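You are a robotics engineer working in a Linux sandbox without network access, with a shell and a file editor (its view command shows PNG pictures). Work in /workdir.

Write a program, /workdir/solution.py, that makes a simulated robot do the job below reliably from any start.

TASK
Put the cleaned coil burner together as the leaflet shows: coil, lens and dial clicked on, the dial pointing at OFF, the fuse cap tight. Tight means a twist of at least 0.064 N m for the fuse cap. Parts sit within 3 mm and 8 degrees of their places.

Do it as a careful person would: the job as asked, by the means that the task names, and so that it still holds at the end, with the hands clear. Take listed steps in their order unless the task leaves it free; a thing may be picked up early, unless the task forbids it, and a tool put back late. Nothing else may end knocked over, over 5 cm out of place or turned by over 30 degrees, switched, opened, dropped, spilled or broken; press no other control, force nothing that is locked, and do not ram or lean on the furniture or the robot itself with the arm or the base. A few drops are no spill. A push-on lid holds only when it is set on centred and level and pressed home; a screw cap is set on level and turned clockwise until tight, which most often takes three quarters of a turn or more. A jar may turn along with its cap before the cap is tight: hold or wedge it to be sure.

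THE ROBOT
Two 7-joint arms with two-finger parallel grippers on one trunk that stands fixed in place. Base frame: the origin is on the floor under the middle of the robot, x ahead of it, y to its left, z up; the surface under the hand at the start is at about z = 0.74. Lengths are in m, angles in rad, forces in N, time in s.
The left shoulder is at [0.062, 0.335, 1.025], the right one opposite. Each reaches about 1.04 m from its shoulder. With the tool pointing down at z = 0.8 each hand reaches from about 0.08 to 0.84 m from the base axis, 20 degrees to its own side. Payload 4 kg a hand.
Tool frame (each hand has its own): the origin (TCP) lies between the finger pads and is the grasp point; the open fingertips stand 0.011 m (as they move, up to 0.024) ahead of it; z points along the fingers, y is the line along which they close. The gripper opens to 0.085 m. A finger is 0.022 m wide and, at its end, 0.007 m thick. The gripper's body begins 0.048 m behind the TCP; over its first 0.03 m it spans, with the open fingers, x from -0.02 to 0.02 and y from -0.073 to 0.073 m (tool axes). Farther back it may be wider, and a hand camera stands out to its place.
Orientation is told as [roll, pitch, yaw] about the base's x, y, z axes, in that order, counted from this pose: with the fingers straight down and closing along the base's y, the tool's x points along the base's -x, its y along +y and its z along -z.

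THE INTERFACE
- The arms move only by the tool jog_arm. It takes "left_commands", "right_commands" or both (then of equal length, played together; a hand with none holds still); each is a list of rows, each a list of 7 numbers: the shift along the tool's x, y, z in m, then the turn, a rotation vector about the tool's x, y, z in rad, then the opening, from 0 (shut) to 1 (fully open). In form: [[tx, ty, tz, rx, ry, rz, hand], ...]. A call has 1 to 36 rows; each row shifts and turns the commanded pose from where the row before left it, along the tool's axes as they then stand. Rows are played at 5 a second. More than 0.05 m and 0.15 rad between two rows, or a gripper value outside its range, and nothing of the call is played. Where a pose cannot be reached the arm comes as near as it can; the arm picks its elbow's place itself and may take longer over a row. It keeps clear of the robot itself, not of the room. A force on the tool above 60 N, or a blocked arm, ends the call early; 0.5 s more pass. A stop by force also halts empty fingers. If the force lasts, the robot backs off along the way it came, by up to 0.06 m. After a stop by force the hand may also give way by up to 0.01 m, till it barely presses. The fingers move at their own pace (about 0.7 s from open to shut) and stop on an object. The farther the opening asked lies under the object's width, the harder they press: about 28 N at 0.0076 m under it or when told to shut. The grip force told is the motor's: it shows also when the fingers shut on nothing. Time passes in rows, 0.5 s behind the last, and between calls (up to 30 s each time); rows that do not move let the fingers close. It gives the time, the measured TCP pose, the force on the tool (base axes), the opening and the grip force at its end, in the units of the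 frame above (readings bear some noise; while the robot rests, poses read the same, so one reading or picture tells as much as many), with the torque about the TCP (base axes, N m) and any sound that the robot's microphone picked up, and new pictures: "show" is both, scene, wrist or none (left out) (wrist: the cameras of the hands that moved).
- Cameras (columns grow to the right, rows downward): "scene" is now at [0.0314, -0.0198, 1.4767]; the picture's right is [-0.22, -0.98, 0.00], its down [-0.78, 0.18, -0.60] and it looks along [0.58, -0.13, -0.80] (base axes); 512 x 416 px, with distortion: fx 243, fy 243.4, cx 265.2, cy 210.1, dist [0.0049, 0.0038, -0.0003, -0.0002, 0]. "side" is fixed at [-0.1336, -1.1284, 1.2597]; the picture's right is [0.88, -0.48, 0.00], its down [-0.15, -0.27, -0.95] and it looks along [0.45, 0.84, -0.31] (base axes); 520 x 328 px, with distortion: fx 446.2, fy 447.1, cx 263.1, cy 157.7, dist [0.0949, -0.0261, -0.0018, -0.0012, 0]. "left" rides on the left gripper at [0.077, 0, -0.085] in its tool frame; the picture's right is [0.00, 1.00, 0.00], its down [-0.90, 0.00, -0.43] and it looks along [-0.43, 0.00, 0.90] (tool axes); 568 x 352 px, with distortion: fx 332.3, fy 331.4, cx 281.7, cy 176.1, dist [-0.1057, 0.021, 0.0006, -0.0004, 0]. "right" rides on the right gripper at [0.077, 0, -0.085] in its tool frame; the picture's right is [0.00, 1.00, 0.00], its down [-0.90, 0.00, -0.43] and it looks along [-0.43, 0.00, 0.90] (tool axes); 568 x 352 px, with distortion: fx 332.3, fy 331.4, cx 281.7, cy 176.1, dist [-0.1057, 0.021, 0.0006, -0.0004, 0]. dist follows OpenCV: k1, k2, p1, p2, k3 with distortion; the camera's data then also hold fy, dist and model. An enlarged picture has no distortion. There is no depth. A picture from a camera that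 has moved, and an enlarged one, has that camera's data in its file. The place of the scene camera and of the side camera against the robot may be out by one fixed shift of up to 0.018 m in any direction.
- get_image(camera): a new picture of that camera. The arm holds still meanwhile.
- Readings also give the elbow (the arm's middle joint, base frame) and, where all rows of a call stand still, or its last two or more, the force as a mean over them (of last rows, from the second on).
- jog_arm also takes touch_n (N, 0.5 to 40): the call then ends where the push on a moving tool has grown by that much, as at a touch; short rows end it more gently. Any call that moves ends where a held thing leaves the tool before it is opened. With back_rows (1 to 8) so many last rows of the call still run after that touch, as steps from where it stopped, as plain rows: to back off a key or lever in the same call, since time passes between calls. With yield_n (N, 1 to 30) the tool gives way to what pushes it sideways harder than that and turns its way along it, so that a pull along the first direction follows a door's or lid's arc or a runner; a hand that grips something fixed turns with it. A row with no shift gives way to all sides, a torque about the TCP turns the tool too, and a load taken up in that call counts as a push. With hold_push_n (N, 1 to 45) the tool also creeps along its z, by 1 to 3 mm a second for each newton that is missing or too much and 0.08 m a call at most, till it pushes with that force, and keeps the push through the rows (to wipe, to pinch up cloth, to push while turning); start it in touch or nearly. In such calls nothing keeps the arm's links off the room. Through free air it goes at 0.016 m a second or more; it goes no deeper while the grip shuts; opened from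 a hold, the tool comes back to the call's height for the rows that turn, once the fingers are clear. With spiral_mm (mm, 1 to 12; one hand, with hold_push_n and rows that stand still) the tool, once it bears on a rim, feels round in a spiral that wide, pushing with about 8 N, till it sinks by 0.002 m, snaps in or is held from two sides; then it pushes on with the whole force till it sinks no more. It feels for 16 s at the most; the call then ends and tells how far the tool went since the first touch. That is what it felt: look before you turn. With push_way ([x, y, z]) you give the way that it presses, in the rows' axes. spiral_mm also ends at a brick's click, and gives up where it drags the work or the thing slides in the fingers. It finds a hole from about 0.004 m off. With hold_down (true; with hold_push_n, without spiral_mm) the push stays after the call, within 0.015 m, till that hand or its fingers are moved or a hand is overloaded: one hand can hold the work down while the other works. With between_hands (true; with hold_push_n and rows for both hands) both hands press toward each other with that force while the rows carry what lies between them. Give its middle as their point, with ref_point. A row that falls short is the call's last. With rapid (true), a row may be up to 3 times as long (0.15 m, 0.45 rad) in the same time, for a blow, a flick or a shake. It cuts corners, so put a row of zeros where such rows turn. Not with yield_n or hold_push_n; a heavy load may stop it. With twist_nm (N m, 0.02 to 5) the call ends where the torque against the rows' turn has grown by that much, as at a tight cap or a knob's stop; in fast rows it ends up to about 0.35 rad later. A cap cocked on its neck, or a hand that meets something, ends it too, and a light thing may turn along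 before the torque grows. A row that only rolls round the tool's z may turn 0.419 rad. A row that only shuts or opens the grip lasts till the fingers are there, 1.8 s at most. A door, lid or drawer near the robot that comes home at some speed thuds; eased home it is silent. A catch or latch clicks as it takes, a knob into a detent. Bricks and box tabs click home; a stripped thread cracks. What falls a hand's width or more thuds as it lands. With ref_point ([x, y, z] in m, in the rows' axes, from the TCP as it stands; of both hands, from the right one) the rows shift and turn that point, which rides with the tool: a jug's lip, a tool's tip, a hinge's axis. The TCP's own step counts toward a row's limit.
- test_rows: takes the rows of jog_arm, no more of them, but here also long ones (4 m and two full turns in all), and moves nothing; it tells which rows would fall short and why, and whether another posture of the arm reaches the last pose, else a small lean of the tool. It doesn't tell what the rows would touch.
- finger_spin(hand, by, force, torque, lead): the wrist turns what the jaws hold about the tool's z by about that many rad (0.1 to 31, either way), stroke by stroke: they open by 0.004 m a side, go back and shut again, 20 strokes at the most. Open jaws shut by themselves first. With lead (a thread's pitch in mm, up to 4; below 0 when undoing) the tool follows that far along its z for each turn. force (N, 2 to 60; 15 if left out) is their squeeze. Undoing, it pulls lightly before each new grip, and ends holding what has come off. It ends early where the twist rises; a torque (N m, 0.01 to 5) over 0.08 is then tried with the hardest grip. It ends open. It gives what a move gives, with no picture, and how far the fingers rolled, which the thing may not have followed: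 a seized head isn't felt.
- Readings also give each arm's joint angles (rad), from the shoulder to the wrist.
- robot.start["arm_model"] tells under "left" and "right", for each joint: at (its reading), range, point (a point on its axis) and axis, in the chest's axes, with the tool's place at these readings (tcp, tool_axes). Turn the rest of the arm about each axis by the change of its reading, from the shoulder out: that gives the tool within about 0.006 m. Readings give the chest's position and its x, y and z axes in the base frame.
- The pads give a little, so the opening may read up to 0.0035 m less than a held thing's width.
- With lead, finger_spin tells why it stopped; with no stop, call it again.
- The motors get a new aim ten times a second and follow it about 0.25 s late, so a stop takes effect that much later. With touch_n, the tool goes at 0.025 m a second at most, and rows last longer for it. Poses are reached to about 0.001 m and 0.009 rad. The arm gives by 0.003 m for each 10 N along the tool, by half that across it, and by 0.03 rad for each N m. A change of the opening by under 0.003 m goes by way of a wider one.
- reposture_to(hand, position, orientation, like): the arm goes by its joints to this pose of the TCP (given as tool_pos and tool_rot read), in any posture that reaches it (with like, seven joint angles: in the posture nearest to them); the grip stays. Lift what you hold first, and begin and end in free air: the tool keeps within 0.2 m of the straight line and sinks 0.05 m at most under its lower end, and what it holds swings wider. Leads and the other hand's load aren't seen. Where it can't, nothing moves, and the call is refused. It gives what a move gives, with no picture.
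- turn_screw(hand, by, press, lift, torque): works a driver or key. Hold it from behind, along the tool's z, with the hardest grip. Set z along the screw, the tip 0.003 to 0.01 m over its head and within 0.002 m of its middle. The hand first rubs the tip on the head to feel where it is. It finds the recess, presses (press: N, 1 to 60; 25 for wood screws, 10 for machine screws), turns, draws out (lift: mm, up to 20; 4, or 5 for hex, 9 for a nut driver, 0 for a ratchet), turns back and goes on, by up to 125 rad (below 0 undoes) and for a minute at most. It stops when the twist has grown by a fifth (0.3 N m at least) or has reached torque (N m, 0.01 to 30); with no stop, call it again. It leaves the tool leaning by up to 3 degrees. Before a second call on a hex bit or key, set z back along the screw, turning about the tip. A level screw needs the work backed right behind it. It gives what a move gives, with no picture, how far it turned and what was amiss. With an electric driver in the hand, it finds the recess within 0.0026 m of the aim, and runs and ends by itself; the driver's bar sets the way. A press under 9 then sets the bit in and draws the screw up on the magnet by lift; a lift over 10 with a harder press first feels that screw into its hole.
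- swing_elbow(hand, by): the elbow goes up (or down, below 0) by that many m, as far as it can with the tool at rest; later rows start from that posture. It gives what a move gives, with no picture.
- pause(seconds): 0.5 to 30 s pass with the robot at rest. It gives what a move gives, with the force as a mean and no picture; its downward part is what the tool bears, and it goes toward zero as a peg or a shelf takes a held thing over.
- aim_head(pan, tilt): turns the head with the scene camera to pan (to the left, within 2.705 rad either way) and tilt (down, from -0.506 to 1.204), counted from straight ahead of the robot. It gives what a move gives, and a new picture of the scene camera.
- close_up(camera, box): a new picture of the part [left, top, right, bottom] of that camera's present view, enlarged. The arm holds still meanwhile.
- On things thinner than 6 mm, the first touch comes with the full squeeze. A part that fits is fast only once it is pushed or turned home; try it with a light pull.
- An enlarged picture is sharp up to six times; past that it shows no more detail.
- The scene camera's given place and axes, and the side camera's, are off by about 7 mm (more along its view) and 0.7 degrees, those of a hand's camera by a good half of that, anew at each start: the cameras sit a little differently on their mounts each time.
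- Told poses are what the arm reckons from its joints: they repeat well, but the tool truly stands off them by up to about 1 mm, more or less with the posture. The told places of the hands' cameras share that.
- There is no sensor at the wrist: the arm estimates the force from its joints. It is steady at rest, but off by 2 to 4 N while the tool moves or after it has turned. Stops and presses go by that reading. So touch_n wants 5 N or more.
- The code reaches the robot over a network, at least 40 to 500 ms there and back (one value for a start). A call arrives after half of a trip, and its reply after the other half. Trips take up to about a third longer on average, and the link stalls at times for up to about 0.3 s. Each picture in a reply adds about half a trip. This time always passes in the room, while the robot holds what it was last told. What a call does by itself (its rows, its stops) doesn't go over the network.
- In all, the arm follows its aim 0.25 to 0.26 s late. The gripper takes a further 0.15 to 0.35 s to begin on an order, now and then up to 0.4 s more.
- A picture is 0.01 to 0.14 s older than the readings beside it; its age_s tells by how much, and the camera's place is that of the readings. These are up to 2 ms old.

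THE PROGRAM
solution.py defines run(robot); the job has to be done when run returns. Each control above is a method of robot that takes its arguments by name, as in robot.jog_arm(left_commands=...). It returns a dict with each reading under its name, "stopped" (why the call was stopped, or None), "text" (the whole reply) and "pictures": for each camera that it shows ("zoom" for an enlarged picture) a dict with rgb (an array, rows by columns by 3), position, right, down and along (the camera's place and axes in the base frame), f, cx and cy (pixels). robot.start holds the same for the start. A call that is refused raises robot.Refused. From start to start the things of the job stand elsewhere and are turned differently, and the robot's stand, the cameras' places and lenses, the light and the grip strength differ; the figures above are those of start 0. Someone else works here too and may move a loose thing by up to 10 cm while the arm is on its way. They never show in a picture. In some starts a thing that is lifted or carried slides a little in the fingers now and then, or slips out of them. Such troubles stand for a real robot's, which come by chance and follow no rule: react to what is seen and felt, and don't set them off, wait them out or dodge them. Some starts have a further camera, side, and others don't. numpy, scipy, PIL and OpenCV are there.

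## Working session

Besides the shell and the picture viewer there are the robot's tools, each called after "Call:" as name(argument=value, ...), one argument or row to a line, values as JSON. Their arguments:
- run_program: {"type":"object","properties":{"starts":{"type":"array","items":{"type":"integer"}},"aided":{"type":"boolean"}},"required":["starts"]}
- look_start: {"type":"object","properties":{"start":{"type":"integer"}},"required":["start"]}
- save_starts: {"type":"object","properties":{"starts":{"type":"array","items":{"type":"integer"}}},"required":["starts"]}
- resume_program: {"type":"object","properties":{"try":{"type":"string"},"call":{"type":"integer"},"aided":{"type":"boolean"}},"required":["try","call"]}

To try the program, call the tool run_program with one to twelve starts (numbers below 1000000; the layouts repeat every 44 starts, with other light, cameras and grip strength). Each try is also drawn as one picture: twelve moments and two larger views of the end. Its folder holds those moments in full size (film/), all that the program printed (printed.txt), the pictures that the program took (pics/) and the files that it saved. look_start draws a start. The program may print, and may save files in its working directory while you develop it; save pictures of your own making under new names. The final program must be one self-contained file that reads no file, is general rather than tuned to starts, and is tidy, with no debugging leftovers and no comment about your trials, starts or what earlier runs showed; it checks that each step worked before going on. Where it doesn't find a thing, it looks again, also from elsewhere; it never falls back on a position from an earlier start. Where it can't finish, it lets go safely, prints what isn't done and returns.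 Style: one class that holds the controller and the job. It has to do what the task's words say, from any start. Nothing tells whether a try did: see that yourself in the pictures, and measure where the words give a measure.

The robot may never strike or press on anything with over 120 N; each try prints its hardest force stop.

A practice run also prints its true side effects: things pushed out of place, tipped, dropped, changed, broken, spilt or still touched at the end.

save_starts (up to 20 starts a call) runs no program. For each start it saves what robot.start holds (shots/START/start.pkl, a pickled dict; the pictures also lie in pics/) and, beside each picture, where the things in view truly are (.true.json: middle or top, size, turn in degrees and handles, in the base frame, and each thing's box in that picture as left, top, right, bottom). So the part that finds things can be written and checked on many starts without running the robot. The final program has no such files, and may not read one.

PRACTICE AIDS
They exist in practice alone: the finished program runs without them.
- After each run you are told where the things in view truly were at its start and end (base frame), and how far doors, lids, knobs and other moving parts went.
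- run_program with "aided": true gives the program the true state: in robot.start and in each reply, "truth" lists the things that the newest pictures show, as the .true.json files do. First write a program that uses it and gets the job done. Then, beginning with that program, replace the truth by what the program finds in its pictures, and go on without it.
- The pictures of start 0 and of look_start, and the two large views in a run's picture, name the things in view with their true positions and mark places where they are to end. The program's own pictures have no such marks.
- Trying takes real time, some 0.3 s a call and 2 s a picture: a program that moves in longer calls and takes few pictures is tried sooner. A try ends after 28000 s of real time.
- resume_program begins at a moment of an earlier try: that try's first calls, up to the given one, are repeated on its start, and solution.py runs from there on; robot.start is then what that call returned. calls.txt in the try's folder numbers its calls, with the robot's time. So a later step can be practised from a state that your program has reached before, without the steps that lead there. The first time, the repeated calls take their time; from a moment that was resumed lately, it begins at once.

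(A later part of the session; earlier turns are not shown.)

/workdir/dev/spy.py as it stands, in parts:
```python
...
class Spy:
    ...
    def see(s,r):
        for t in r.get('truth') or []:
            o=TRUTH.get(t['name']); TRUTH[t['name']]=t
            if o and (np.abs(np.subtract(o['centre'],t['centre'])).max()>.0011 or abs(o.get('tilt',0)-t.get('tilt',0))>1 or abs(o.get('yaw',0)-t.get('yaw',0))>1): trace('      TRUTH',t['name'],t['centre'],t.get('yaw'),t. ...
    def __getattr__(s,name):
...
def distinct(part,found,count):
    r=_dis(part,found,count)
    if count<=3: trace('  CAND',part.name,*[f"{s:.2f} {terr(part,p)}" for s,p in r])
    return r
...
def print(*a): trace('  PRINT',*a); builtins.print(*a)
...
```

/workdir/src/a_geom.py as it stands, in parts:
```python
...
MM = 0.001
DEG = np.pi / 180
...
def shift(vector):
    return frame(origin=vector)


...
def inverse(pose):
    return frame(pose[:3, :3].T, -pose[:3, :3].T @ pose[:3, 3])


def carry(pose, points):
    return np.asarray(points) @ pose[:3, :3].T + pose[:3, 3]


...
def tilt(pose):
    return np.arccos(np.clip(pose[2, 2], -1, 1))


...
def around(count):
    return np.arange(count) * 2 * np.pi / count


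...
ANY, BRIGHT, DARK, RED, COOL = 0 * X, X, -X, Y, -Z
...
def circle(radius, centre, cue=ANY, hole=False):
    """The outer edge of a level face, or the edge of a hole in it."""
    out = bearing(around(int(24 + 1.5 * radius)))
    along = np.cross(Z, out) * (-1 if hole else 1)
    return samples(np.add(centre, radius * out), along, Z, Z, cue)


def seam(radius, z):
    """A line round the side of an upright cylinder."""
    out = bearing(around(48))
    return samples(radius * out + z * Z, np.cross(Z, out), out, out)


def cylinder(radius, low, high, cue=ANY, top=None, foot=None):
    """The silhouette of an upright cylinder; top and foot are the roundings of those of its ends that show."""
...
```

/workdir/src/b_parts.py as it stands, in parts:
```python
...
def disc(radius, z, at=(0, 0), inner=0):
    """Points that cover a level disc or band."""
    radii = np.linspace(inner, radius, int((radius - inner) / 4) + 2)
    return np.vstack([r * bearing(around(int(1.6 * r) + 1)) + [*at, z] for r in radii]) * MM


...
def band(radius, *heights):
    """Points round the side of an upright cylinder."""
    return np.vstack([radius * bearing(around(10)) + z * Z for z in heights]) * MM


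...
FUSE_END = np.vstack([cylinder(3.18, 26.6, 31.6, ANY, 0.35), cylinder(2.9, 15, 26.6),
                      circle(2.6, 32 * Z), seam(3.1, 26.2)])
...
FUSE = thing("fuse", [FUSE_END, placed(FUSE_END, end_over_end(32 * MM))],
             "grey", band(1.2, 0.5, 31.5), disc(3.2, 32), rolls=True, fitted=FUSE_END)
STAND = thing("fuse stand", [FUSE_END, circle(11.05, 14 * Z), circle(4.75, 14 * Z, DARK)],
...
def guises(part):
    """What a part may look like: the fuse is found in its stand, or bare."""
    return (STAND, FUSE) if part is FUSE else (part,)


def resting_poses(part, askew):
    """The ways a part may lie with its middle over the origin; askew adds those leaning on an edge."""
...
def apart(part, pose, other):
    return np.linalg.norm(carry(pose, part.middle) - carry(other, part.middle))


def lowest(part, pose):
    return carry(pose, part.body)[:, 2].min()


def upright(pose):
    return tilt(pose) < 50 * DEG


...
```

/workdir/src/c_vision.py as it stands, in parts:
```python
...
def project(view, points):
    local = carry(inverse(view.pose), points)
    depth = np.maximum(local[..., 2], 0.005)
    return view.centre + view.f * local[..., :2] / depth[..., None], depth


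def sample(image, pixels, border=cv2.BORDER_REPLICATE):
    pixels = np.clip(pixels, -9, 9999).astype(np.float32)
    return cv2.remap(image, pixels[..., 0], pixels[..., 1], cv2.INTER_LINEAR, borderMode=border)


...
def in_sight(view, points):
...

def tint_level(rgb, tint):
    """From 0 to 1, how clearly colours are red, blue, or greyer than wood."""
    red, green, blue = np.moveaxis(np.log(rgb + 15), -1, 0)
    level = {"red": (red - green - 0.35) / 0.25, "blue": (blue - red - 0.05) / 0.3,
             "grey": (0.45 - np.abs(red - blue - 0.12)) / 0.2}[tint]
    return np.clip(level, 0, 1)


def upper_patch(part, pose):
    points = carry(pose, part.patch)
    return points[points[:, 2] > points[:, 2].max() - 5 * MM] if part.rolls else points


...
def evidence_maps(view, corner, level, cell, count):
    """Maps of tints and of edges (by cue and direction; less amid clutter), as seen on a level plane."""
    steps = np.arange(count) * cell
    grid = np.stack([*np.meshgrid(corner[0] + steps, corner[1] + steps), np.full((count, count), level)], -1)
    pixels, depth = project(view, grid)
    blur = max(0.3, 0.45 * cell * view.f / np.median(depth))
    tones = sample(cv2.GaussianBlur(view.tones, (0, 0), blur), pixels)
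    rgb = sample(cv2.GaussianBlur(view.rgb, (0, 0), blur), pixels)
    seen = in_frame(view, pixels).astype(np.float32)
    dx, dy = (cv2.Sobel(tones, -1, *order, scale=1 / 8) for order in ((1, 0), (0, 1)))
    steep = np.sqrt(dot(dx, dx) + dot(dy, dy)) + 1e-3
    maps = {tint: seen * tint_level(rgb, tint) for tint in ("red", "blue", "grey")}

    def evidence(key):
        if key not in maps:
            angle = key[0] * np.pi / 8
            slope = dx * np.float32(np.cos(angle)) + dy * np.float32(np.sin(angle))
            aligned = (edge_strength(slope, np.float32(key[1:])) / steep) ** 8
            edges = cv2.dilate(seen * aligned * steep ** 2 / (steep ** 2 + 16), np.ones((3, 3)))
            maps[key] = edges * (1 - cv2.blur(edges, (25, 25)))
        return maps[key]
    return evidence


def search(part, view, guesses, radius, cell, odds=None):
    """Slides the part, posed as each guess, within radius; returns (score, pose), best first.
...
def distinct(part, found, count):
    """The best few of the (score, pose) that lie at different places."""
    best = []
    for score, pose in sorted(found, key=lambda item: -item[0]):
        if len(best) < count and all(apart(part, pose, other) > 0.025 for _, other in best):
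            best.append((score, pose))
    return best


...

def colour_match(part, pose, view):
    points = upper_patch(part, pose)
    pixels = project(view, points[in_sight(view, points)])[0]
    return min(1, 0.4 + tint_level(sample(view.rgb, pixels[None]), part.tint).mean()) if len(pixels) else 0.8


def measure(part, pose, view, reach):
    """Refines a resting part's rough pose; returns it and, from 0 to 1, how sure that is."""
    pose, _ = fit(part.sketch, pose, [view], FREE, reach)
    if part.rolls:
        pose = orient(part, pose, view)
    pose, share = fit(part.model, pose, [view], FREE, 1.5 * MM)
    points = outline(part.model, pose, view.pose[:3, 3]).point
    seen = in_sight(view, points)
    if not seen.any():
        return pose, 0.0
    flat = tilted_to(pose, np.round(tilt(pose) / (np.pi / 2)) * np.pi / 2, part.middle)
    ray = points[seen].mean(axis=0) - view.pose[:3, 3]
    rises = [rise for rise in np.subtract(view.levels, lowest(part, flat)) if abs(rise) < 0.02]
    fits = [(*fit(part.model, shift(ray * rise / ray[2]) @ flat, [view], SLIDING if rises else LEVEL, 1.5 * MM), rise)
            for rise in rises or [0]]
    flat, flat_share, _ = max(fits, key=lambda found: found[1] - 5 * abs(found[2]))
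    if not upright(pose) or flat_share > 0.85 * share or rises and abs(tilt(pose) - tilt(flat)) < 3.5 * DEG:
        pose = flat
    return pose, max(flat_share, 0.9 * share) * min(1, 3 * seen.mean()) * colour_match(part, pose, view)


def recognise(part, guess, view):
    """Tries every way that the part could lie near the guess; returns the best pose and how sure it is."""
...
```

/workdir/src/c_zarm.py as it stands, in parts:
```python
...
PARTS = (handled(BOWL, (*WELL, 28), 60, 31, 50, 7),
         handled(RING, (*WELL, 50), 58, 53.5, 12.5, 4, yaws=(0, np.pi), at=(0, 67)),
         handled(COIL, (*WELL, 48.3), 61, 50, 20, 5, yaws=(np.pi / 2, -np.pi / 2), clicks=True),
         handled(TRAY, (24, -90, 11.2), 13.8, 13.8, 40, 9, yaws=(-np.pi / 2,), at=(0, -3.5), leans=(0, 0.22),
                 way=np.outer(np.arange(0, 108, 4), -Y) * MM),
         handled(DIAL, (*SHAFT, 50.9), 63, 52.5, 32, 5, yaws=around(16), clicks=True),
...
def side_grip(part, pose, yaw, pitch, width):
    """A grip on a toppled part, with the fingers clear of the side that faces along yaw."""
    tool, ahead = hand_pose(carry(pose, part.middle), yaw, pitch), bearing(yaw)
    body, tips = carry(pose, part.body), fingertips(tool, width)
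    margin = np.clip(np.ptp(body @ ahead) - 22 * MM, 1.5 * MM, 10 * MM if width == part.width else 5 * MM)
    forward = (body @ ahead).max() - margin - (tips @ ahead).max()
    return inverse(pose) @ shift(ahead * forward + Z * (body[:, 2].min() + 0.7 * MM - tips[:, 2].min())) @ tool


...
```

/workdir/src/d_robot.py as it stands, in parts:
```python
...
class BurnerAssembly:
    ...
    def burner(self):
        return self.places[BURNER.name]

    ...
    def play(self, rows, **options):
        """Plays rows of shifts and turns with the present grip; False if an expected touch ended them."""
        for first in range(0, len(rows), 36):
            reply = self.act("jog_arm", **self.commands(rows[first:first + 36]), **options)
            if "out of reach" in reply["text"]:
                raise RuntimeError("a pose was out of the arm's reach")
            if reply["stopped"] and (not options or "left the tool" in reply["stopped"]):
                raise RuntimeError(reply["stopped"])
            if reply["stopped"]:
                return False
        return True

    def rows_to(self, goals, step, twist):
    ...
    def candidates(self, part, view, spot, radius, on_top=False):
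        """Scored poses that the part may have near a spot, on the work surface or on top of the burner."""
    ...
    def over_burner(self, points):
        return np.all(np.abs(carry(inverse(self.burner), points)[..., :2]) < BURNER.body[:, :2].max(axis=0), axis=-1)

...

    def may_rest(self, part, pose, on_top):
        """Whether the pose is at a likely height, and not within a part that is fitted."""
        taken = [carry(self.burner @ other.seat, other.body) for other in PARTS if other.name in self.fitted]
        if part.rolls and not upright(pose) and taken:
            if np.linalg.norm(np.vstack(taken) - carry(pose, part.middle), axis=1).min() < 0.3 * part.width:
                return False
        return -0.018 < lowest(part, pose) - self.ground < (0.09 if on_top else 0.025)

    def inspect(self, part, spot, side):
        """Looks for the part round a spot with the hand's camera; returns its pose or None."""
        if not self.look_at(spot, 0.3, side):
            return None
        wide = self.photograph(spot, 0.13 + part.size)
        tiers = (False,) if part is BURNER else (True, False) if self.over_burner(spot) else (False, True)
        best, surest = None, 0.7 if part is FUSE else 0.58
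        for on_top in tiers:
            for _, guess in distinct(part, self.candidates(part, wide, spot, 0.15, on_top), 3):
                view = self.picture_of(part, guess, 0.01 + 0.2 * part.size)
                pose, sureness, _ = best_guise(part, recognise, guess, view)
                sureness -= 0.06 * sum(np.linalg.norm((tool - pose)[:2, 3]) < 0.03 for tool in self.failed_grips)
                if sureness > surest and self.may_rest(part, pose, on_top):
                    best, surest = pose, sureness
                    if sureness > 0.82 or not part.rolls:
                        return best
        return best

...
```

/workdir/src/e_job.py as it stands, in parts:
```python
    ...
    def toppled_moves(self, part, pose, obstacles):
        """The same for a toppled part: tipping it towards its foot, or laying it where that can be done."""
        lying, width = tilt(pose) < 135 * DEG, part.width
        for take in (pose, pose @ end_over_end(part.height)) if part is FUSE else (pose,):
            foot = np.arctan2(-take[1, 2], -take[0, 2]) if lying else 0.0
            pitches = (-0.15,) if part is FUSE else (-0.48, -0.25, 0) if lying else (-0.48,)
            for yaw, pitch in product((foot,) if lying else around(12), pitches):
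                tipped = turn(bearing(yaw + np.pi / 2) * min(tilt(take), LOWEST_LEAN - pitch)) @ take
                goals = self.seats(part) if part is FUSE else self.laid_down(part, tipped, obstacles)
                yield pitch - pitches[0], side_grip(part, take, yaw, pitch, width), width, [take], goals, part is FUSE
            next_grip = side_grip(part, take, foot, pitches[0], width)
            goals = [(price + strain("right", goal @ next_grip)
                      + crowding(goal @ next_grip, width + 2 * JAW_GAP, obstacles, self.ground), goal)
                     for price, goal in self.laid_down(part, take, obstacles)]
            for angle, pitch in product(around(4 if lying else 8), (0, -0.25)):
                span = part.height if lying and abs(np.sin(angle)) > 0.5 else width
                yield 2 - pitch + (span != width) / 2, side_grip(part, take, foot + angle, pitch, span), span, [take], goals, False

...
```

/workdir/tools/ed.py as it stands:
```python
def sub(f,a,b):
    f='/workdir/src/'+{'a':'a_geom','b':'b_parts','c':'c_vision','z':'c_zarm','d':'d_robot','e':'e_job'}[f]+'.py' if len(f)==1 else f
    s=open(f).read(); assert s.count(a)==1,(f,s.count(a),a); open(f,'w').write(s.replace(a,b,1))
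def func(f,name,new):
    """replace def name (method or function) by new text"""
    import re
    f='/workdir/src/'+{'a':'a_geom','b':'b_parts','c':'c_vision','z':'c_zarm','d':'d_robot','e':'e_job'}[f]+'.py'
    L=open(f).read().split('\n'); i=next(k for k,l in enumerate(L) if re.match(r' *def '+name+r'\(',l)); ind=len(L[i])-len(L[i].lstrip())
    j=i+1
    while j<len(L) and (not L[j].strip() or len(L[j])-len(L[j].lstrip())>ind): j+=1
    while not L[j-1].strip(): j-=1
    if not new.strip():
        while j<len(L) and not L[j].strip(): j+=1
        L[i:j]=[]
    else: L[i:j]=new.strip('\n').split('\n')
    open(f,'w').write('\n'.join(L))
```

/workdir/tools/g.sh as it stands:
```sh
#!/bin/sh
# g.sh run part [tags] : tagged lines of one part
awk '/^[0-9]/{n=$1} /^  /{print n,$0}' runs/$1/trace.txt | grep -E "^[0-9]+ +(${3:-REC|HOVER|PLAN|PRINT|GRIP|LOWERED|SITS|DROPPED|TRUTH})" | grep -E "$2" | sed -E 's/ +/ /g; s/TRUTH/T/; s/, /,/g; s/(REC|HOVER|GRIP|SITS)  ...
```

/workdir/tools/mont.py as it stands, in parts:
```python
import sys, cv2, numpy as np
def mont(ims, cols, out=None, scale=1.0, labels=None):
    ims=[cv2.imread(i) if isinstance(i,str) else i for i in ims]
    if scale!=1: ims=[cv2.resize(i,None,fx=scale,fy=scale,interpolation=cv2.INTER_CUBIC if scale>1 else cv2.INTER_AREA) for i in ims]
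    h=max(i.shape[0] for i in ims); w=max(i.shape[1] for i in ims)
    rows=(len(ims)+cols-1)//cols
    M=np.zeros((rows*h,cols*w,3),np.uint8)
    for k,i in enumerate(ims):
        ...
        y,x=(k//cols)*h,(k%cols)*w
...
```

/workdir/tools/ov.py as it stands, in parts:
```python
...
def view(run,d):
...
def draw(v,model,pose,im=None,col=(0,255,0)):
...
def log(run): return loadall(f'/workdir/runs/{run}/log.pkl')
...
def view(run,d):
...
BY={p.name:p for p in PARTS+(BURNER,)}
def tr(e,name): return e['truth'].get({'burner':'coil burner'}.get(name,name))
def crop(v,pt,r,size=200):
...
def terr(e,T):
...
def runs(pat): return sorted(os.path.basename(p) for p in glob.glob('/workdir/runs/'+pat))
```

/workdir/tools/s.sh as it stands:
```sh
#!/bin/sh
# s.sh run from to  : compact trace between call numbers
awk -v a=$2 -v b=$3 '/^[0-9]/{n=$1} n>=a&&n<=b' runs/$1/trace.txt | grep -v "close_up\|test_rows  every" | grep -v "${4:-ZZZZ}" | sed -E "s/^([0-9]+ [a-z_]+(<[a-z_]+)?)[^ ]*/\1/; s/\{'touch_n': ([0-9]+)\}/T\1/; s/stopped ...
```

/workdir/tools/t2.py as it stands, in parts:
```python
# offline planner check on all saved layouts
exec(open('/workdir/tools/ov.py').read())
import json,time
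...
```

```bash
cd /workdir && tools/g.sh 016_start5 'fuse' 'HOVER|PLAN|PRINT|DROPPED|SITS|TRUTH|LOWERED|GRIP' | sed -n '6,60p'; W=220 tools/s.sh 016_start5 322 329;  python3 tools/v1.py 016_start5:247 016_start5:255 016_start5:320 016_start5:325
```

```text
239 PRINT The fuse: dropped on purpose.
321 PLAN fuse right cost 2.92 seat False yaw 1.54 tilt 0.25 yaw 1.14 tilt 0.25
325 HOVER fuse t90 0.88S err(-0.5 -1.4 0.9 t90)
327 T fuse [0.417,-0.166,0.803] 83.0 90 [0.799,0.807]
328 PRINT The fuse: the fingers did not close on its grip.
328 T fuse [0.419,-0.167,0.803] 86.0 90 [0.799,0.807]
375 PLAN fuse right cost 4.35 seat False yaw -1.65 tilt 0.25 yaw -2.43 tilt 0.25
379 HOVER fuse t90 0.71S err(-0.9 -0.7 -2.0 t90)
380 T fuse [0.422,-0.168,0.803] 85.0 90 [0.799,0.807]
381 PRINT The fuse: the fingers did not close on its grip.
408 PLAN fuse right cost 3.26 seat True yaw -1.24 tilt 0.00 yaw -1.58 tilt 0.00
412 HOVER fuse t4 0.28S err(6.3 89.8 -17.2 t90)
414 PLAN fuse right cost 5.07 seat True yaw -1.57 tilt 0.00 yaw -1.58 tilt 0.00
417 PRINT The fuse: the hand met something on its way down.
465 PLAN fuse right cost 4.20 seat False yaw 1.48 tilt 0.25 yaw 1.08 tilt 0.25
469 HOVER fuse t90 0.62S err(-1.1 -5.9 -2.0 t90)
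473 T fuse [0.399,-0.266,0.833] 62.0 90 [0.83,0.837]
475 GRIP fuse 0.96/0.97 [-0.0,-0.0,-0.0,-0.0,0.0,-0.0] err(0.4 0.4 -0.5 t90)
475 T fuse [0.399,-0.267,0.762] 62.0 90 [0.758,0.766]
476 T fuse [0.399,-0.266,0.755] 62.0 90 [0.752,0.759]
478 T fuse [0.399,-0.266,0.753] 62.0 90 [0.75,0.757]
495 PLAN fuse right cost 1.60 seat True yaw 2.65 tilt 0.15 yaw 2.06 tilt 1.42
499 HOVER fuse t90 0.81 err(-0.2 -0.1 0.3 t90)
501 T fuse [0.424,-0.15,0.845] 38.0 1 [0.829,0.861]
503 GRIP fuse 0.82/0.82 [-0.2,0.3,-0.3,-0.1,7.0,-11.3] err(-0.2 1.0 -0.1 t1)
503 T fuse [0.424,-0.15,0.839] 38.0 1 [0.823,0.855]
507 GRIP fuse 0.85/0.85 [-0.0,0.1,-0.2,-0.0,-6.0,-1.9] err(-0.5 0.6 0.7 t0)
508 T fuse [0.424,-0.149,0.824] 38.0 0 [0.808,0.84]
510 LOWERED fuse [-76.5 -53.6 57.6 h-45.1 t0.1] snap False
510 T fuse [0.424,-0.15,0.816] 37.0 0 [0.8,0.832]
516 SITS fuse True 0.94 [0.5 -0.5 0.5 h-0.0 t0.3] seat err(-0.7 -0.0 -0.1 t0)
520 PLAN fuse cap right cost 0.01 seat True yaw -1.55 tilt 0.00 yaw -1.58 tilt 0.00
524 HOVER fuse cap t0 0.98 err(-0.3 -1.0 0.4 t0)
526 T fuse cap [0.417,-0.147,0.857] -117.0 0 [0.844,0.871]
527 T fuse cap [0.347,-0.135,0.763] -66.0 0 [0.75,0.777]
530 DROPPED fuse cap
530 PRINT The fuse cap: dropped on purpose.
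547 PLAN fuse cap right cost 0.00 seat True yaw -2.76 tilt 0.00 yaw -2.76 tilt 0.00
551 HOVER fuse cap t0 1.00 err(-1.0 -0.5 0.4 t0)
553 T fuse cap [0.424,-0.151,0.857] -66.0 0 [0.844,0.871]
555 GRIP fuse cap 0.75/0.76 [0.1,0.1,-0.4,0.0,2.2,0.1] err(-0.4 0.1 0.8 t0)
555 T fuse cap [0.424,-0.15,0.85] -66.0 0 [0.836,0.863]
559 GRIP fuse cap 0.74/0.79 [0.0,0.0,-0.1,-0.1,0.7,0.0] err(-0.3 -0.5 0.5 t0)
559 T fuse cap [0.424,-0.15,0.826] -66.0 0 [0.813,0.84]
561 LOWERED fuse cap [-77.2 -54.5 63.4 h-157.4 t0.2] snap False
567 T fuse cap [0.424,-0.15,0.825] -109.0 0 [0.811,0.838]
569 T fuse cap [0.424,-0.15,0.824] -150.0 0 [0.81,0.837]
570 T fuse cap [0.423,-0.15,0.823] -65.0 0 [0.809,0.836]
576 SITS fuse cap True 0.95 [0.2 -0.2 0.8 h-0.3 t0.3] seat err(-0.1 -0.1 -0.8 t0)
322 hover<pick t644.6 r [426.6,-184.5,849.9] [0.002,-0.246,1.541] F [-1.1,-0.5,0.3] o 0.0429 0.0  
323 advance<hover t646.0 r [426.9,-183.4,842.7] [0.002,-0.246,1.541] F [-0.6,2.4,-0.7] o 0.0429 0.0 T11 
324 sight_part<pick t647.0 r [427.0,-183.3,842.9] [0.0,-0.248,1.541] F [-0.9,2.6,-1.1] o 0.0429 0.1  
  HOVER 325 fuse t90 0.88S err(-0.5 -1.4 0.9 t90) 0.1s
326 align<pick t648.9 r [426.5,-184.5,842.8] [0.002,-0.256,1.533] F [-0.9,0.0,-0.7] o 0.0429 0.2  
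327 advance<pick t650.9 r [426.1,-184.8,824.2] [0.002,-0.255,1.531] F [1.5,-0.4,0.4] o 0.0429 0.0 T11 
   T fuse [0.417,-0.166,0.803] 83.0 90 [0.799,0.807]
328 set_jaw<pick t652.8 r [427.0,-184.9,826.5] [-0.002,-0.258,1.531] F [1.4,-1.4,3.9] o 0.0 27.4  
  PRINT The fuse: the fingers did not close on its grip.
   T fuse [0.419,-0.167,0.803] 86.0 90 [0.799,0.807]
329 set_jaw<release t654.6 r [427.0,-185.0,826.9] [-0.002,-0.26,1.531] F [2.2,1.0,1.1] o 0.0081 0.3  
```

View /workdir/v/a.png

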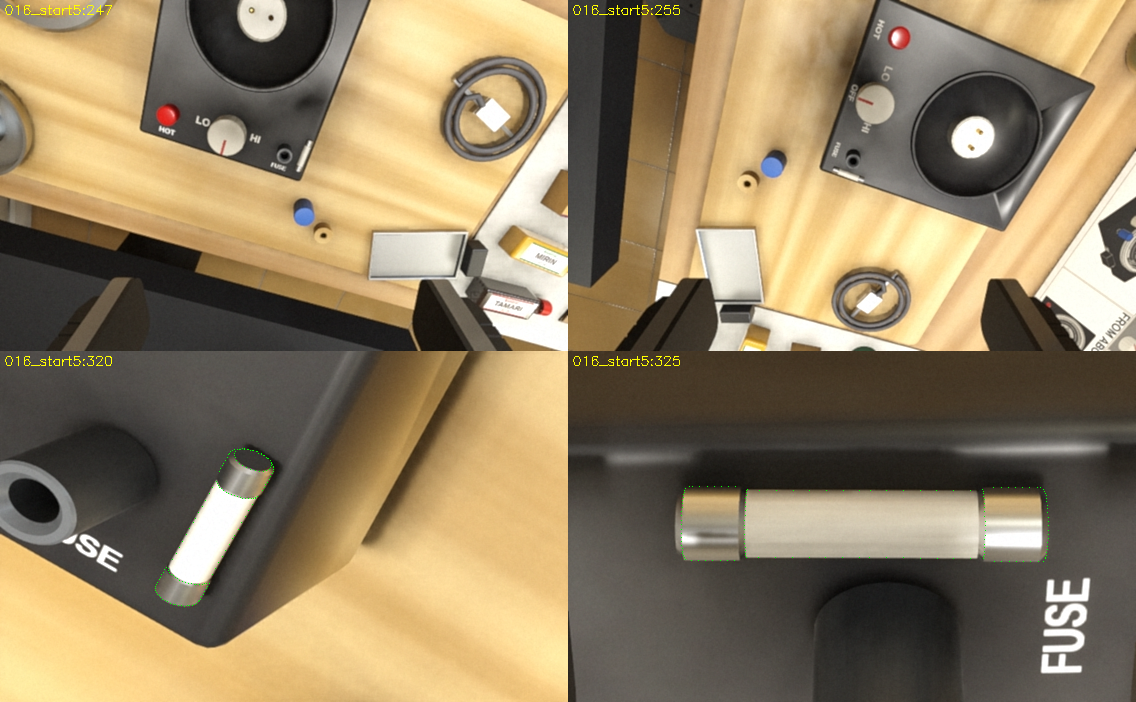

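```bash
cd /workdir && cat > /tmp/e8.py <<'E'
exec(open('/workdir/tools/ed.py').read())
sub('c','''    if not seen.any():
        return pose, 0.0
    flat''','''    if not seen.any() or not (part.rolls or upright(pose)):
        return pose, 0.0
    flat''')
sub('z','''    margin = np.clip(np.ptp(body @ ahead) - 22 * MM, 1.5 * MM, 10 * MM if width == part.width else 5 * MM)''','''    spare = np.ptp(body @ ahead) - 22 * MM
    margin = np.clip(spare, 1.5 * MM, 10 * MM) if width == part.width else spare / 2''')
sub('z','"""A grip on a toppled part, with the fingers clear of the side that faces along yaw."""','"""A grip on a toppled part: on its ends, or on its sides and clear of what faces along yaw."""')
sub('e','product(around(4 if lying else 8), (0, -0.25))','product(around(4 if lying else 8), (0,) if part is FUSE else (0, -0.25))')
E
python3 /tmp/e8.py; cat > tools/t9.py <<'E'
# rank of the true place among wrist-view candidates:  t9.py runglob part
exec(open('/workdir/tools/ov.py').read())
import time
class A(BurnerAssembly):
    def __init__(s): pass
for run in runs(sys.argv[1]):
    done=set(); out=[]
    for e in log(run):
        if e['kind']!='cand' or e['part'].split()[-1] not in sys.argv[2:] or 'tool' not in e['view'] or e['view']['n'] in done or len(done)>9: continue
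        p=BY[e['part']]; t=tr(e,p.name)
        if t is None or np.abs(np.subtract(t['centre'],e['spot'])[:2]).max()>.14: continue
        done.add(e['view']['n']); v=view(run,e['view']); a=A(); a.places=e['places']; a.fitted=[q.name for q in PARTS if q.name in a.places and apart(q,a.places[q.name],a.burner@q.seat)<.003]
        if not in_sight(v,np.array([t['centre']]))[0]: continue
        top=t['foot_top_z'][0]>.79; t0=time.time()
        c=distinct(p,a.candidates(p,v,e['spot'],e['radius'],top),6)
        ok=[np.abs(terr(e,T)[:2]).max()<10 for s,T in c]
        out.append(f"{v.n}{'^'*top}t{t['tilt']}:"+(f"#{ok.index(True)} {c[ok.index(True)][0]:.2f}" if any(ok) else 'MISS')+f"/{max([s for (s,T),o in zip(c,ok) if not o],default=0):.2f}")
    if out: print(run,*out,sep='  ')
E
OMP_NUM_THREADS=1 python3 tools/t9.py '01[3-6]_*' fuse
```

```text
013_start7  39t0:#0 0.44/0.27  58t90:#2 0.23/0.30  63t90:#0 0.27/0.19  81t90:#0 0.27/0.23  101t90:#0 0.27/0.19  116t90:#0 0.25/0.16  136t90:#0 0.26/0.16  141t90:#0 0.24/0.18  164t90:#0 0.32/0.29  179t90:#0 0.28/0.18
015_start11  347t0:#0 0.35/0.29  370t0:#0 0.38/0.18
015_start4  556t0:#0 0.42/0.31  578t90:#0 0.24/0.18
015_start6  400t0:#0 0.37/0.37  419t0:#0 0.27/0.18  426t0:#0 0.33/0.17  443t0:#0 0.24/0.17  463t0:#1 0.21/0.24  485t0:#0 0.27/0.17  492t0:#0 0.31/0.15  511t0:#0 0.31/0.17
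015_start8  446t0:#0 0.44/0.22  477t0:#0 0.33/0.14  484t0:#0 0.41/0.27  501t0:#0 0.39/0.23  524t0:#2 0.17/0.28  542t0:#0 0.32/0.27
016_start11  264t0:#0 0.38/0.28
016_start3  241t0:#0 0.35/0.31
016_start4  236t0:#0 0.35/0.32
016_start5  226t0:#0 0.45/0.32  247^t90:MISS/0.34  255^t90:MISS/0.36  282^t90:MISS/0.30  295^t90:MISS/0.32  303^t90:MISS/0.28  335^t90:#3 0.26/0.32  343^t90:MISS/0.30  370^t90:MISS/0.29  393^t90:#0 0.30/0.29
016_start6  223t0:#0 0.39/0.36  241t0:#0 0.34/0.18  249t0:#0 0.38/0.19  267t0:#0 0.33/0.23
016_start7  147t0:#0 0.43/0.22  171^t0:#0 0.34/0.32
016_start8  224t0:#0 0.45/0.25  255t0:#0 0.34/0.15
```

```bash
cd /workdir && cat > /tmp/t.py <<'E'
exec(open('/workdir/tools/ov.py').read())
class A(BurnerAssembly):
    def __init__(s): pass
run='016_start5'; L=log(run)
for n in (247,255,282,343):
    e=[e for e in L if e['kind']=='cand' and e['view']['n']==n][0]; v=view(run,e['view']); a=A(); a.places=e['places']; spot=e['spot']
    odds=lambda sh: 1.0*a.over_burner(spot+sh)
    G=[shift([*spot[:2],a.ground+.05])@p for p in resting_poses(FUSE,False)]
    f=search(FUSE,v,G,.15,FUSE.size/14,odds); out=[]; seen=[]
    for s,T in f:
        if all(apart(FUSE,T,o)>.008 for o in seen):
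            seen.append(T); out.append(f"{'*'*bool(np.abs(terr(e,T)[:2]).max()<6)}{s:.2f}/{measure(FUSE,T,v,2.3*MM)[1]:.2f}@{(carry(inverse(a.burner)@T,FUSE.middle)[:2]*1000).round().astype(int).tolist()}t{tilt(T)/DEG:.0f}")
    print(n,f'{v.f/.25/1000:.1f}px/mm',*out[:10])
E
OMP_NUM_THREADS=1 python3 /tmp/t.py
```

```text
247 1.4px/mm 0.48/0.49@[23, 5]t90 0.47/0.67@[-73, -52]t0 0.47/0.55@[26, -6]t90 0.44/0.57@[-86, 18]t90 0.43/0.41@[17, -3]t90 0.42/0.56@[-76, -36]t90 0.42/0.53@[-87, -28]t90 0.42/0.62@[-90, -65]t90 0.42/0.43@[-73, 18]t0 0.41/0.65@[-72, -64]t90
255 1.4px/mm 0.52/0.68@[-78, -50]t0 0.47/0.67@[-99, 2]t0 0.44/0.57@[-84, -17]t90 0.43/0.65@[-76, 40]t90 0.43/0.62@[-70, -62]t90 0.42/0.52@[-81, 53]t90 0.42/0.48@[16, -3]t90 0.42/0.62@[-75, -37]t90 0.41/0.63@[-86, 12]t90 0.41/0.57@[-78, 9]t90
282 1.4px/mm 0.46/0.68@[-77, -36]t90 0.43/0.49@[-86, -15]t90 0.43/0.45@[-76, -18]t0 0.42/0.57@[81, -51]t90 0.42/0.43@[-86, 12]t90 0.41/0.49@[-96, -62]t90 0.41/0.44@[18, -4]t90 0.39/0.49@[-89, -23]t90 0.39/0.49@[-67, -15]t90 0.39/0.35@[-69, 7]t90
343 1.4px/mm 0.46/0.56@[-84, 16]t90 0.46/0.46@[23, 4]t90 0.45/0.69@[-80, -54]t0 0.45/0.59@[25, -6]t90 *0.44/0.62@[-83, -73]t90 0.44/0.74@[-88, -64]t90 0.42/0.53@[-81, -36]t90 0.42/0.58@[-77, -61]t90 0.41/0.36@[-84, -16]t90 0.40/0.44@[-81, 38]t90
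```

```bash
cd /workdir && cat > /tmp/e9.py <<'E'
exec(open('/workdir/tools/ed.py').read())
sub('b','''             "grey", band(1.2, 0.5, 31.5), disc(3.2, 32), rolls=True, fitted=FUSE_END)''','''             "pale", band(1.2, 0.5, 8, 12, 16, 20, 24, 31.5), disc(3.2, 32), rolls=True, fitted=FUSE_END,
             sketch=np.vstack([cylinder(3, 3, 17, BRIGHT), cylinder(3, 15, 29, BRIGHT), seam(3, 6)[::3], seam(3, 26)[::3],
                               cylinder(3.1, 0, 32, ANY, 0.3, 0.3)[::3], circle(2.8, 32 * Z)[::3]]))''')
func('c','tint_level','''
def tint_level(rgb, tint):
    """From 0 to 1, how clearly colours are red, blue, greyer than wood, or grey and not dark."""
    red, green, blue = np.moveaxis(np.log(rgb + 15), -1, 0)
    grey = (0.45 - np.abs(red - blue - 0.12)) / 0.2
    level = {"red": (red - green - 0.35) / 0.25, "blue": (blue - red - 0.05) / 0.3,
             "grey": grey, "pale": np.minimum(grey, (green - 4.5) / 0.5)}[tint]
    return np.clip(level, 0, 1)
''')
sub('c','''    maps = {tint: seen * tint_level(rgb, tint) for tint in ("red", "blue", "grey")}

    def evidence(key):
        if key not in maps:
''','''    maps = {}

    def evidence(key):
        if key not in maps and isinstance(key, str):
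            maps[key] = seen * tint_level(rgb, key)
        if key not in maps:
''')
sub('c','apart(part, pose, other) > 0.025 for','apart(part, pose, other) > min(0.025, 0.7 * part.size) for')
E
python3 /tmp/e9.py; export OMP_NUM_THREADS=1; (python3 tools/t9.py '01[3-6]_*' fuse > /tmp/o1 & python3 tools/t8.py '01[3-6]_*' fuse > /tmp/o2; wait); cat /tmp/o1; cut -c1-130 /tmp/o2
```

```text
013_start7  39t0:#0 0.44/0.27  58t90:#0 0.32/0.30  63t90:#0 0.31/0.24  81t90:#0 0.32/0.31  101t90:#0 0.30/0.24  116t90:#0 0.33/0.17  136t90:#0 0.32/0.17  141t90:#0 0.33/0.22  164t90:#0 0.38/0.29  179t90:#0 0.32/0.20
015_start11  347t0:#0 0.35/0.29  370t0:#0 0.38/0.18
015_start4  556t0:#0 0.42/0.31  578t90:#0 0.34/0.18
015_start6  400t0:#0 0.37/0.37  419t0:#0 0.25/0.18  426t0:#0 0.33/0.18  443t0:#0 0.23/0.17  463t0:#3 0.17/0.20  485t0:#0 0.27/0.17  492t0:#0 0.29/0.12  511t0:#0 0.31/0.16
015_start8  446t0:#0 0.44/0.22  477t0:#0 0.29/0.10  484t0:#0 0.31/0.27  501t0:#0 0.33/0.26  524t0:#0 0.19/0.19  542t0:#0 0.32/0.18
016_start11  264t0:#0 0.38/0.28
016_start3  241t0:#0 0.35/0.31
016_start4  236t0:#0 0.35/0.32
016_start5  226t0:#0 0.45/0.32  247^t90:#2 0.32/0.34  255^t90:#2 0.32/0.36  282^t90:#1 0.28/0.30  295^t90:#2 0.26/0.31  303^t90:#1 0.25/0.27  335^t90:#2 0.25/0.31  343^t90:#0 0.29/0.28  370^t90:#2 0.25/0.29  393^t90:#0 0.30/0.29
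016_start6  223t0:#0 0.39/0.36  241t0:#0 0.29/0.17  249t0:#0 0.33/0.21  267t0:#1 0.28/0.30
016_start7  147t0:#0 0.43/0.22  171^t0:#0 0.34/0.32
016_start8  224t0:#0 0.45/0.25  255t0:#0 0.40/0.11
013_start7 107 hover fuse 0.24 [ 1.3  -5.45  0.25] 90 90 was 0.39 [-0.59  3.35 -9.7 ]
013_start7 129 hover fuse 0.50 [-1.17  0.22 -0.73] 90 90 was 0.75 [-1.18  0.22 -0.73]
013_start7 185 hover fuse 0.45 [-0.42  0.77 -0.91] 90 90 was 0.68 [-0.43  0.77 -0.9 ]
015_start6 473 hover fuse 0.23 [  1.56   0.75 -12.98] 90 0 was 0.15 [-3.94 -5.03 -0.73]
015_start6 474 rec fuse 0.58 [-0.04 -0.62 -0.16] 0 0 was 0.59 [-0.04 -0.61 -0.16]
015_start6 498 hover fuse 0.26 [  6.38   3.09 -13.19] 90 0 was 0.16 [  6.48   3.03 -13.19]
015_start6 499 rec fuse 0.63 [ 0.48  0.02 -0.1 ] 0 0 was 0.70 [ 15.32   7.   -13.15]
015_start6 521 hover fuse 0.23 [  2.34   0.35 -13.18] 90 0 was 0.16 [-3.7  -2.83 -2.44]
015_start6 522 rec fuse 0.64 [ 0.5  -0.61 -0.33] 0 0 was 0.65 [ 0.5  -0.62 -0.33]
015_start8 525 rec fuse 0.27 [-4.09  5.09 -4.81] 15 0 was 0.27 [-2.02  0.55 -0.48]
016_start5 259 rec fuse 0.00 [ 13.48 -11.06 -50.09] 90 90 was 0.00 [ 13.48 -11.06 -50.09]
016_start5 296 rec fuse 0.24 [ 21.07 -21.55 -35.04] 13 90 was 0.24 [ 21.07 -21.55 -35.04]
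016_start5 297 rec fuse 0.00 [-13.61  -4.5  -37.18] 0 90 was 0.00 [-13.61  -4.5  -37.18]
016_start5 340 rec fuse 0.01 [-16.21  -1.03 -37.25] 0 90 was 0.01 [-16.21  -1.03 -37.25]
016_start5 344 rec fuse 0.54 [14.12 17.36 38.12] 0 90 was 0.54 [14.12 17.36 38.12]
016_start5 372 rec fuse 0.00 [-17.63 -10.98 -50.22] 90 90 was 0.00 [-17.63 -10.98 -50.22]
016_start5 374 rec fuse 0.92 [-0.74 -1.71 -2.57] 90 90 was 0.92 [-0.75 -1.72 -2.6 ]
016_start5 379 hover fuse 0.33 [-1.76 -4.26 -3.73] 90 90 was 0.71 [-0.89 -0.68 -1.99]
016_start5 407 rec fuse 0.00 [ -9.7  -15.33 -37.06] 0 90 was 0.00 [ -9.7  -15.33 -37.06]
016_start5 428 rec fuse 0.40 [ 18.35 -28.91 -36.98] 36 90 was 0.28 [ 18.3  -20.31 -35.63]
016_start5 460 rec fuse 0.03 [-25.97 -14.87 -43.97] 13 90 was 0.03 [-25.97 -14.87 -43.97]
016_start6 242 rec fuse 0.68 [0.98 1.38 0.04] 0 0 was 0.68 [0.98 1.38 0.04]
016_start6 273 hover fuse 0.53 [ 1.5  -0.8  -0.11] 8 0 was 0.98 [0.43 0.64 0.04]
016_start8 264 hover fuse 0.68 [-0.5   0.01 -0.56] 0 0 was 0.94 [-0.49  0.01 -0.56]
('fuse', 'hover') 28 [0.23 0.25 0.87] false 0 []
('fuse', 'rec') 53 [0.   0.07 0.83] false 111 [0.69 0.71 0.84]
```

```bash
cd /workdir && cat > /tmp/t.py <<'E'
exec(open('/workdir/tools/ov.py').read())
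import multiprocessing as mp
cm=colour_match
colour_match=lambda *a:1
def job(a):
    run,e=a; v=view(run,e['view']); v.levels=v.levels or [.75]
    T,s=recognise(FUSE,e['guess'],v); ok=np.abs(terr(e,T)).max()<4
    px=project(v,carry(T,band(1.2,.5,31.5)))[0]
    im=draw(v,FUSE.model,T); v2=SimpleNamespace(**{**vars(v),'rgb':im[:,:,::-1]}); c=crop(v2,carry(T,FUSE.middle),.022,170); cv2.putText(c,f'{run[2:]}:{v.n} {s:.2f}',(2,12),0,.4,(0,0,255))
    return ok,s,cm(FUSE,T,v),round(tilt(T)/DEG),lowest(FUSE,T),c
J=[]
for run in runs('01[3-6]_*'):
    es=[e for e in log(run) if e['kind']=='rec' and e['part']=='fuse']
    J+=[(run,e) for i,e in enumerate(es) if i and (i<50 or np.abs(terr(e,e['guess'])).max()<15)]
R=mp.Pool(2).map(job,J)
T=sorted([r for r in R if r[0]],key=lambda r:r[1]); F=sorted([r for r in R if not r[0]],key=lambda r:-r[1])
print('true',*[f'{r[1]:.2f}/{r[2]:.1f}t{r[3]}' for r in T]); print('false',*[f'{r[1]:.2f}/{r[2]:.1f}t{r[3]}z{r[4]*1000-750:.0f}' for r in F[:24]])
cv2.imwrite('v/a.png',np.vstack([np.hstack([r[5] for r in x]) for x in (T[:8],F[:8],F[8:16])]))
E
OMP_NUM_THREADS=1 python3 /tmp/t.py
```

```text
true 0.68/1.0t0 0.72/1.0t0 0.72/1.0t0 0.76/1.0t0 0.77/1.0t0 0.77/1.0t0 0.80/1.0t4 0.80/1.0t90 0.82/1.0t0 0.83/1.0t0 0.84/1.0t0 0.84/1.0t0 0.85/1.0t0 0.85/1.0t0 0.86/1.0t90 0.87/1.0t0 0.87/0.8t0 0.88/0.8t0 0.88/1.0t90 0.89/1.0t90 0.89/1.0t0 0.89/1.0t0 0.90/1.0t90 0.90/0.4t0 0.90/1.0t90 0.91/1.0t0 0.92/1.0t90 0.92/1.0t0 0.94/1.0t90 0.94/1.0t90 0.96/1.0t0 0.97/1.0t90
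false 0.84/1.0t13z42 0.72/0.8t90z38 0.71/1.0t13z43 0.69/1.0t19z43 0.64/0.4t32z53 0.62/0.8t0z50 0.62/1.0t27z-1 0.61/1.0t33z52 0.61/0.7t0z-10 0.61/0.4t90z-10 0.60/0.4t0z62 0.58/1.0t26z-5 0.58/1.0t0z39 0.58/0.4t0z63 0.58/0.7t4z42 0.57/0.7t90z56 0.57/0.6t0z51 0.56/1.0t90z47 0.56/1.0t33z-4 0.55/0.4t6z45 0.55/1.0t90z0 0.55/0.7t31z52 0.55/1.0t25z2 0.55/1.0t24z4
```

View /workdir/v/a.png

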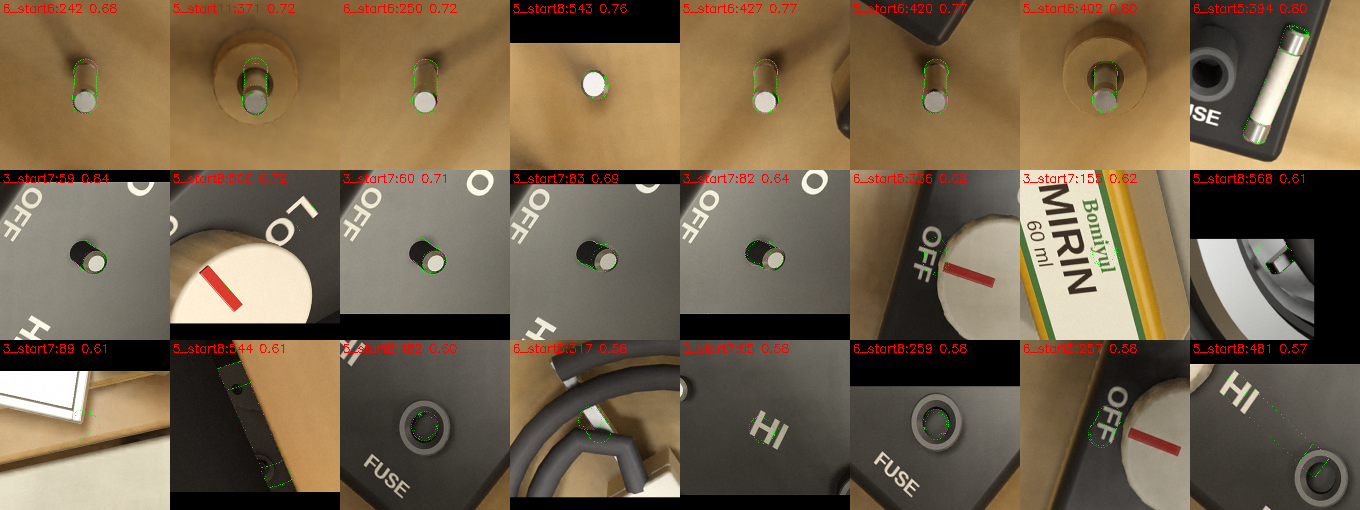

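```bash
cd /workdir && cat > /tmp/e10.py <<'E'
exec(open('/workdir/tools/ed.py').read())
func('c','colour_match','''
def colour_match(part, pose, view):
    """Up to 1, how well the part's tint shows; paleness counts for little, as it fades in the hand's shadow."""
    points = upper_patch(part, pose)
    pixels = project(view, points[in_sight(view, points)])[0]
    level = tint_level(sample(view.rgb, pixels[None]), part.tint).mean() if len(pixels) else 0.4
    return min(1, level + (0.85 if part.tint == "pale" else 0.4))
''')
sub('d','0.7 if part is FUSE else 0.58','0.66 if part is FUSE else 0.58')
sub('d','self.candidates(part, wide, spot, 0.15, on_top), 3)','self.candidates(part, wide, spot, 0.15, on_top), 2 + len(guises(part)))')
func('d','may_rest','''
    def may_rest(self, part, pose):
        """Whether the pose is at a likely height, and not within the burner or a part that is fitted."""
        middle, height = carry(pose, part.middle), lowest(part, pose) - self.ground
        taken = [carry(self.burner @ other.seat, other.body) for other in PARTS if other.name in self.fitted]
        if part.rolls and not upright(pose) and taken:
            if np.linalg.norm(np.vstack(taken) - middle, axis=1).min() < 0.3 * part.width:
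                return False
        return 0.042 * part.rolls < height < 0.09 if self.over_burner(middle) else -0.018 < height < 0.04
''')
sub('d','self.may_rest(part, pose, on_top)','self.may_rest(part, pose)')
sub('d','0.042 * part.rolls < height < 0.09 if self.over_burner(middle) else -0.018 < height < 0.04','-0.018 + 0.06 * (on_top and part.rolls) < height < (0.09 if on_top else 0.04)')
sub('d','''                return False
        return -0.018''','''                return False
        on_top = self.over_burner(middle)
        return -0.018''')
sub('/workdir/dev/spy.py','if count<=3:','if count<=4:')
E
python3 /tmp/e10.py; tools/g.sh 016_start11 'bowl|tray' 'REC|HOVER|PLAN|PRINT|GRIP|TRUTH' | head -40
```

```text
48 REC bowl [361.3 201.2 749.4 h-0.0 t0.0] 0.98 err(0.3 0.2 -0.1 t0)
49 PLAN bowl left cost 0.01 seat True yaw 1.18 tilt 0.00 yaw 0.79 tilt 0.00
53 HOVER bowl t0 0.88 err(0.5 0.4 -0.1 t0)
56 PRINT The bowl: stopped in row 7 (left hand): the held thing left the tool; the commanded pose is now the measured one.
64 REC bowl [362.4 199.8 750.1 h0.0 t0.0] 0.94 err(0.5 -0.2 0.6 t0)
65 PLAN bowl left cost 0.01 seat True yaw 2.75 tilt 0.00 yaw 2.35 tilt 0.00
70 HOVER bowl t0 0.96 err(-0.2 -0.3 0.6 t0)
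72 T bowl [0.577,-0.045,0.84] -4.0 0 [0.83,0.85]
74 GRIP bowl 0.91/0.91 [-0.0,-0.1,-0.3,1.0,1.0,-0.1] err(0.0 0.5 0.9 t0)
74 T bowl [0.577,-0.044,0.825] -4.0 0 [0.815,0.835]
78 GRIP bowl 0.91/0.91 [-0.0,-0.0,-0.0,0.5,0.1,-0.0] err(0.2 -0.2 0.5 t0)
78 T bowl [0.577,-0.046,0.787] -4.0 0 [0.778,0.797]
137 REC tray [455.3 -334.2 749.2 h-0.1 t0.0] 0.97 err(-0.6 0.8 -0.8 t0 h-0)
138 PLAN tray right cost 0.01 seat True yaw -1.57 tilt 0.00 yaw -1.57 tilt 0.00
142 HOVER tray t0 0.81 err(-0.1 -0.1 -0.8 t0 h-0)
145 T tray [0.523,-0.236,0.762] -90.0 0 [0.75,0.774]
146 PRINT The tray: stopped in row 13 (right hand): the held thing left the tool; the commanded pose is now the measured one.
154 REC tray [522.3 -291.7 749.2 h0.0 t0.0] 0.95 err(-0.7 1.3 -0.8 t0 h0)
155 PLAN tray right cost 0.03 seat True yaw -1.57 tilt 0.00 yaw -1.57 tilt 0.00
159 HOVER tray t0 0.82 err(0.3 -0.0 -0.8 t0 h-0)
162 T tray [0.576,-0.201,0.842] -90.0 0 [0.83,0.854]
164 GRIP tray 0.85/0.85 [0.1,-0.1,0.4,0.3,13.0,-0.6] err(-0.6 -1.1 -0.0 t0 h0)
164 T tray [0.576,-0.202,0.776] -90.0 0 [0.764,0.788]
166 T tray [0.575,-0.201,0.762] -90.0 0 [0.75,0.774]
170 T tray [0.576,-0.202,0.771] -90.0 1 [0.759,0.784]
171 T tray [0.576,-0.202,0.776] -90.0 0 [0.764,0.788]
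172 T tray [0.575,-0.2,0.776] -90.0 0 [0.763,0.788]
173 T tray [0.576,-0.198,0.776] -90.0 0 [0.764,0.788]
174 T tray [0.576,-0.196,0.776] -90.0 0 [0.764,0.788]
176 T tray [0.576,-0.181,0.775] -90.0 0 [0.763,0.788]
179 T tray [0.576,-0.167,0.776] -90.0 0 [0.764,0.788]
182 T tray [0.576,-0.143,0.775] -90.0 0 [0.763,0.788]
185 T tray [0.576,-0.108,0.775] -90.0 0 [0.763,0.788]
188 T tray [0.576,-0.079,0.775] -90.0 0 [0.763,0.787]
190 T tray [0.576,-0.079,0.773] -90.0 0 [0.761,0.785]
```

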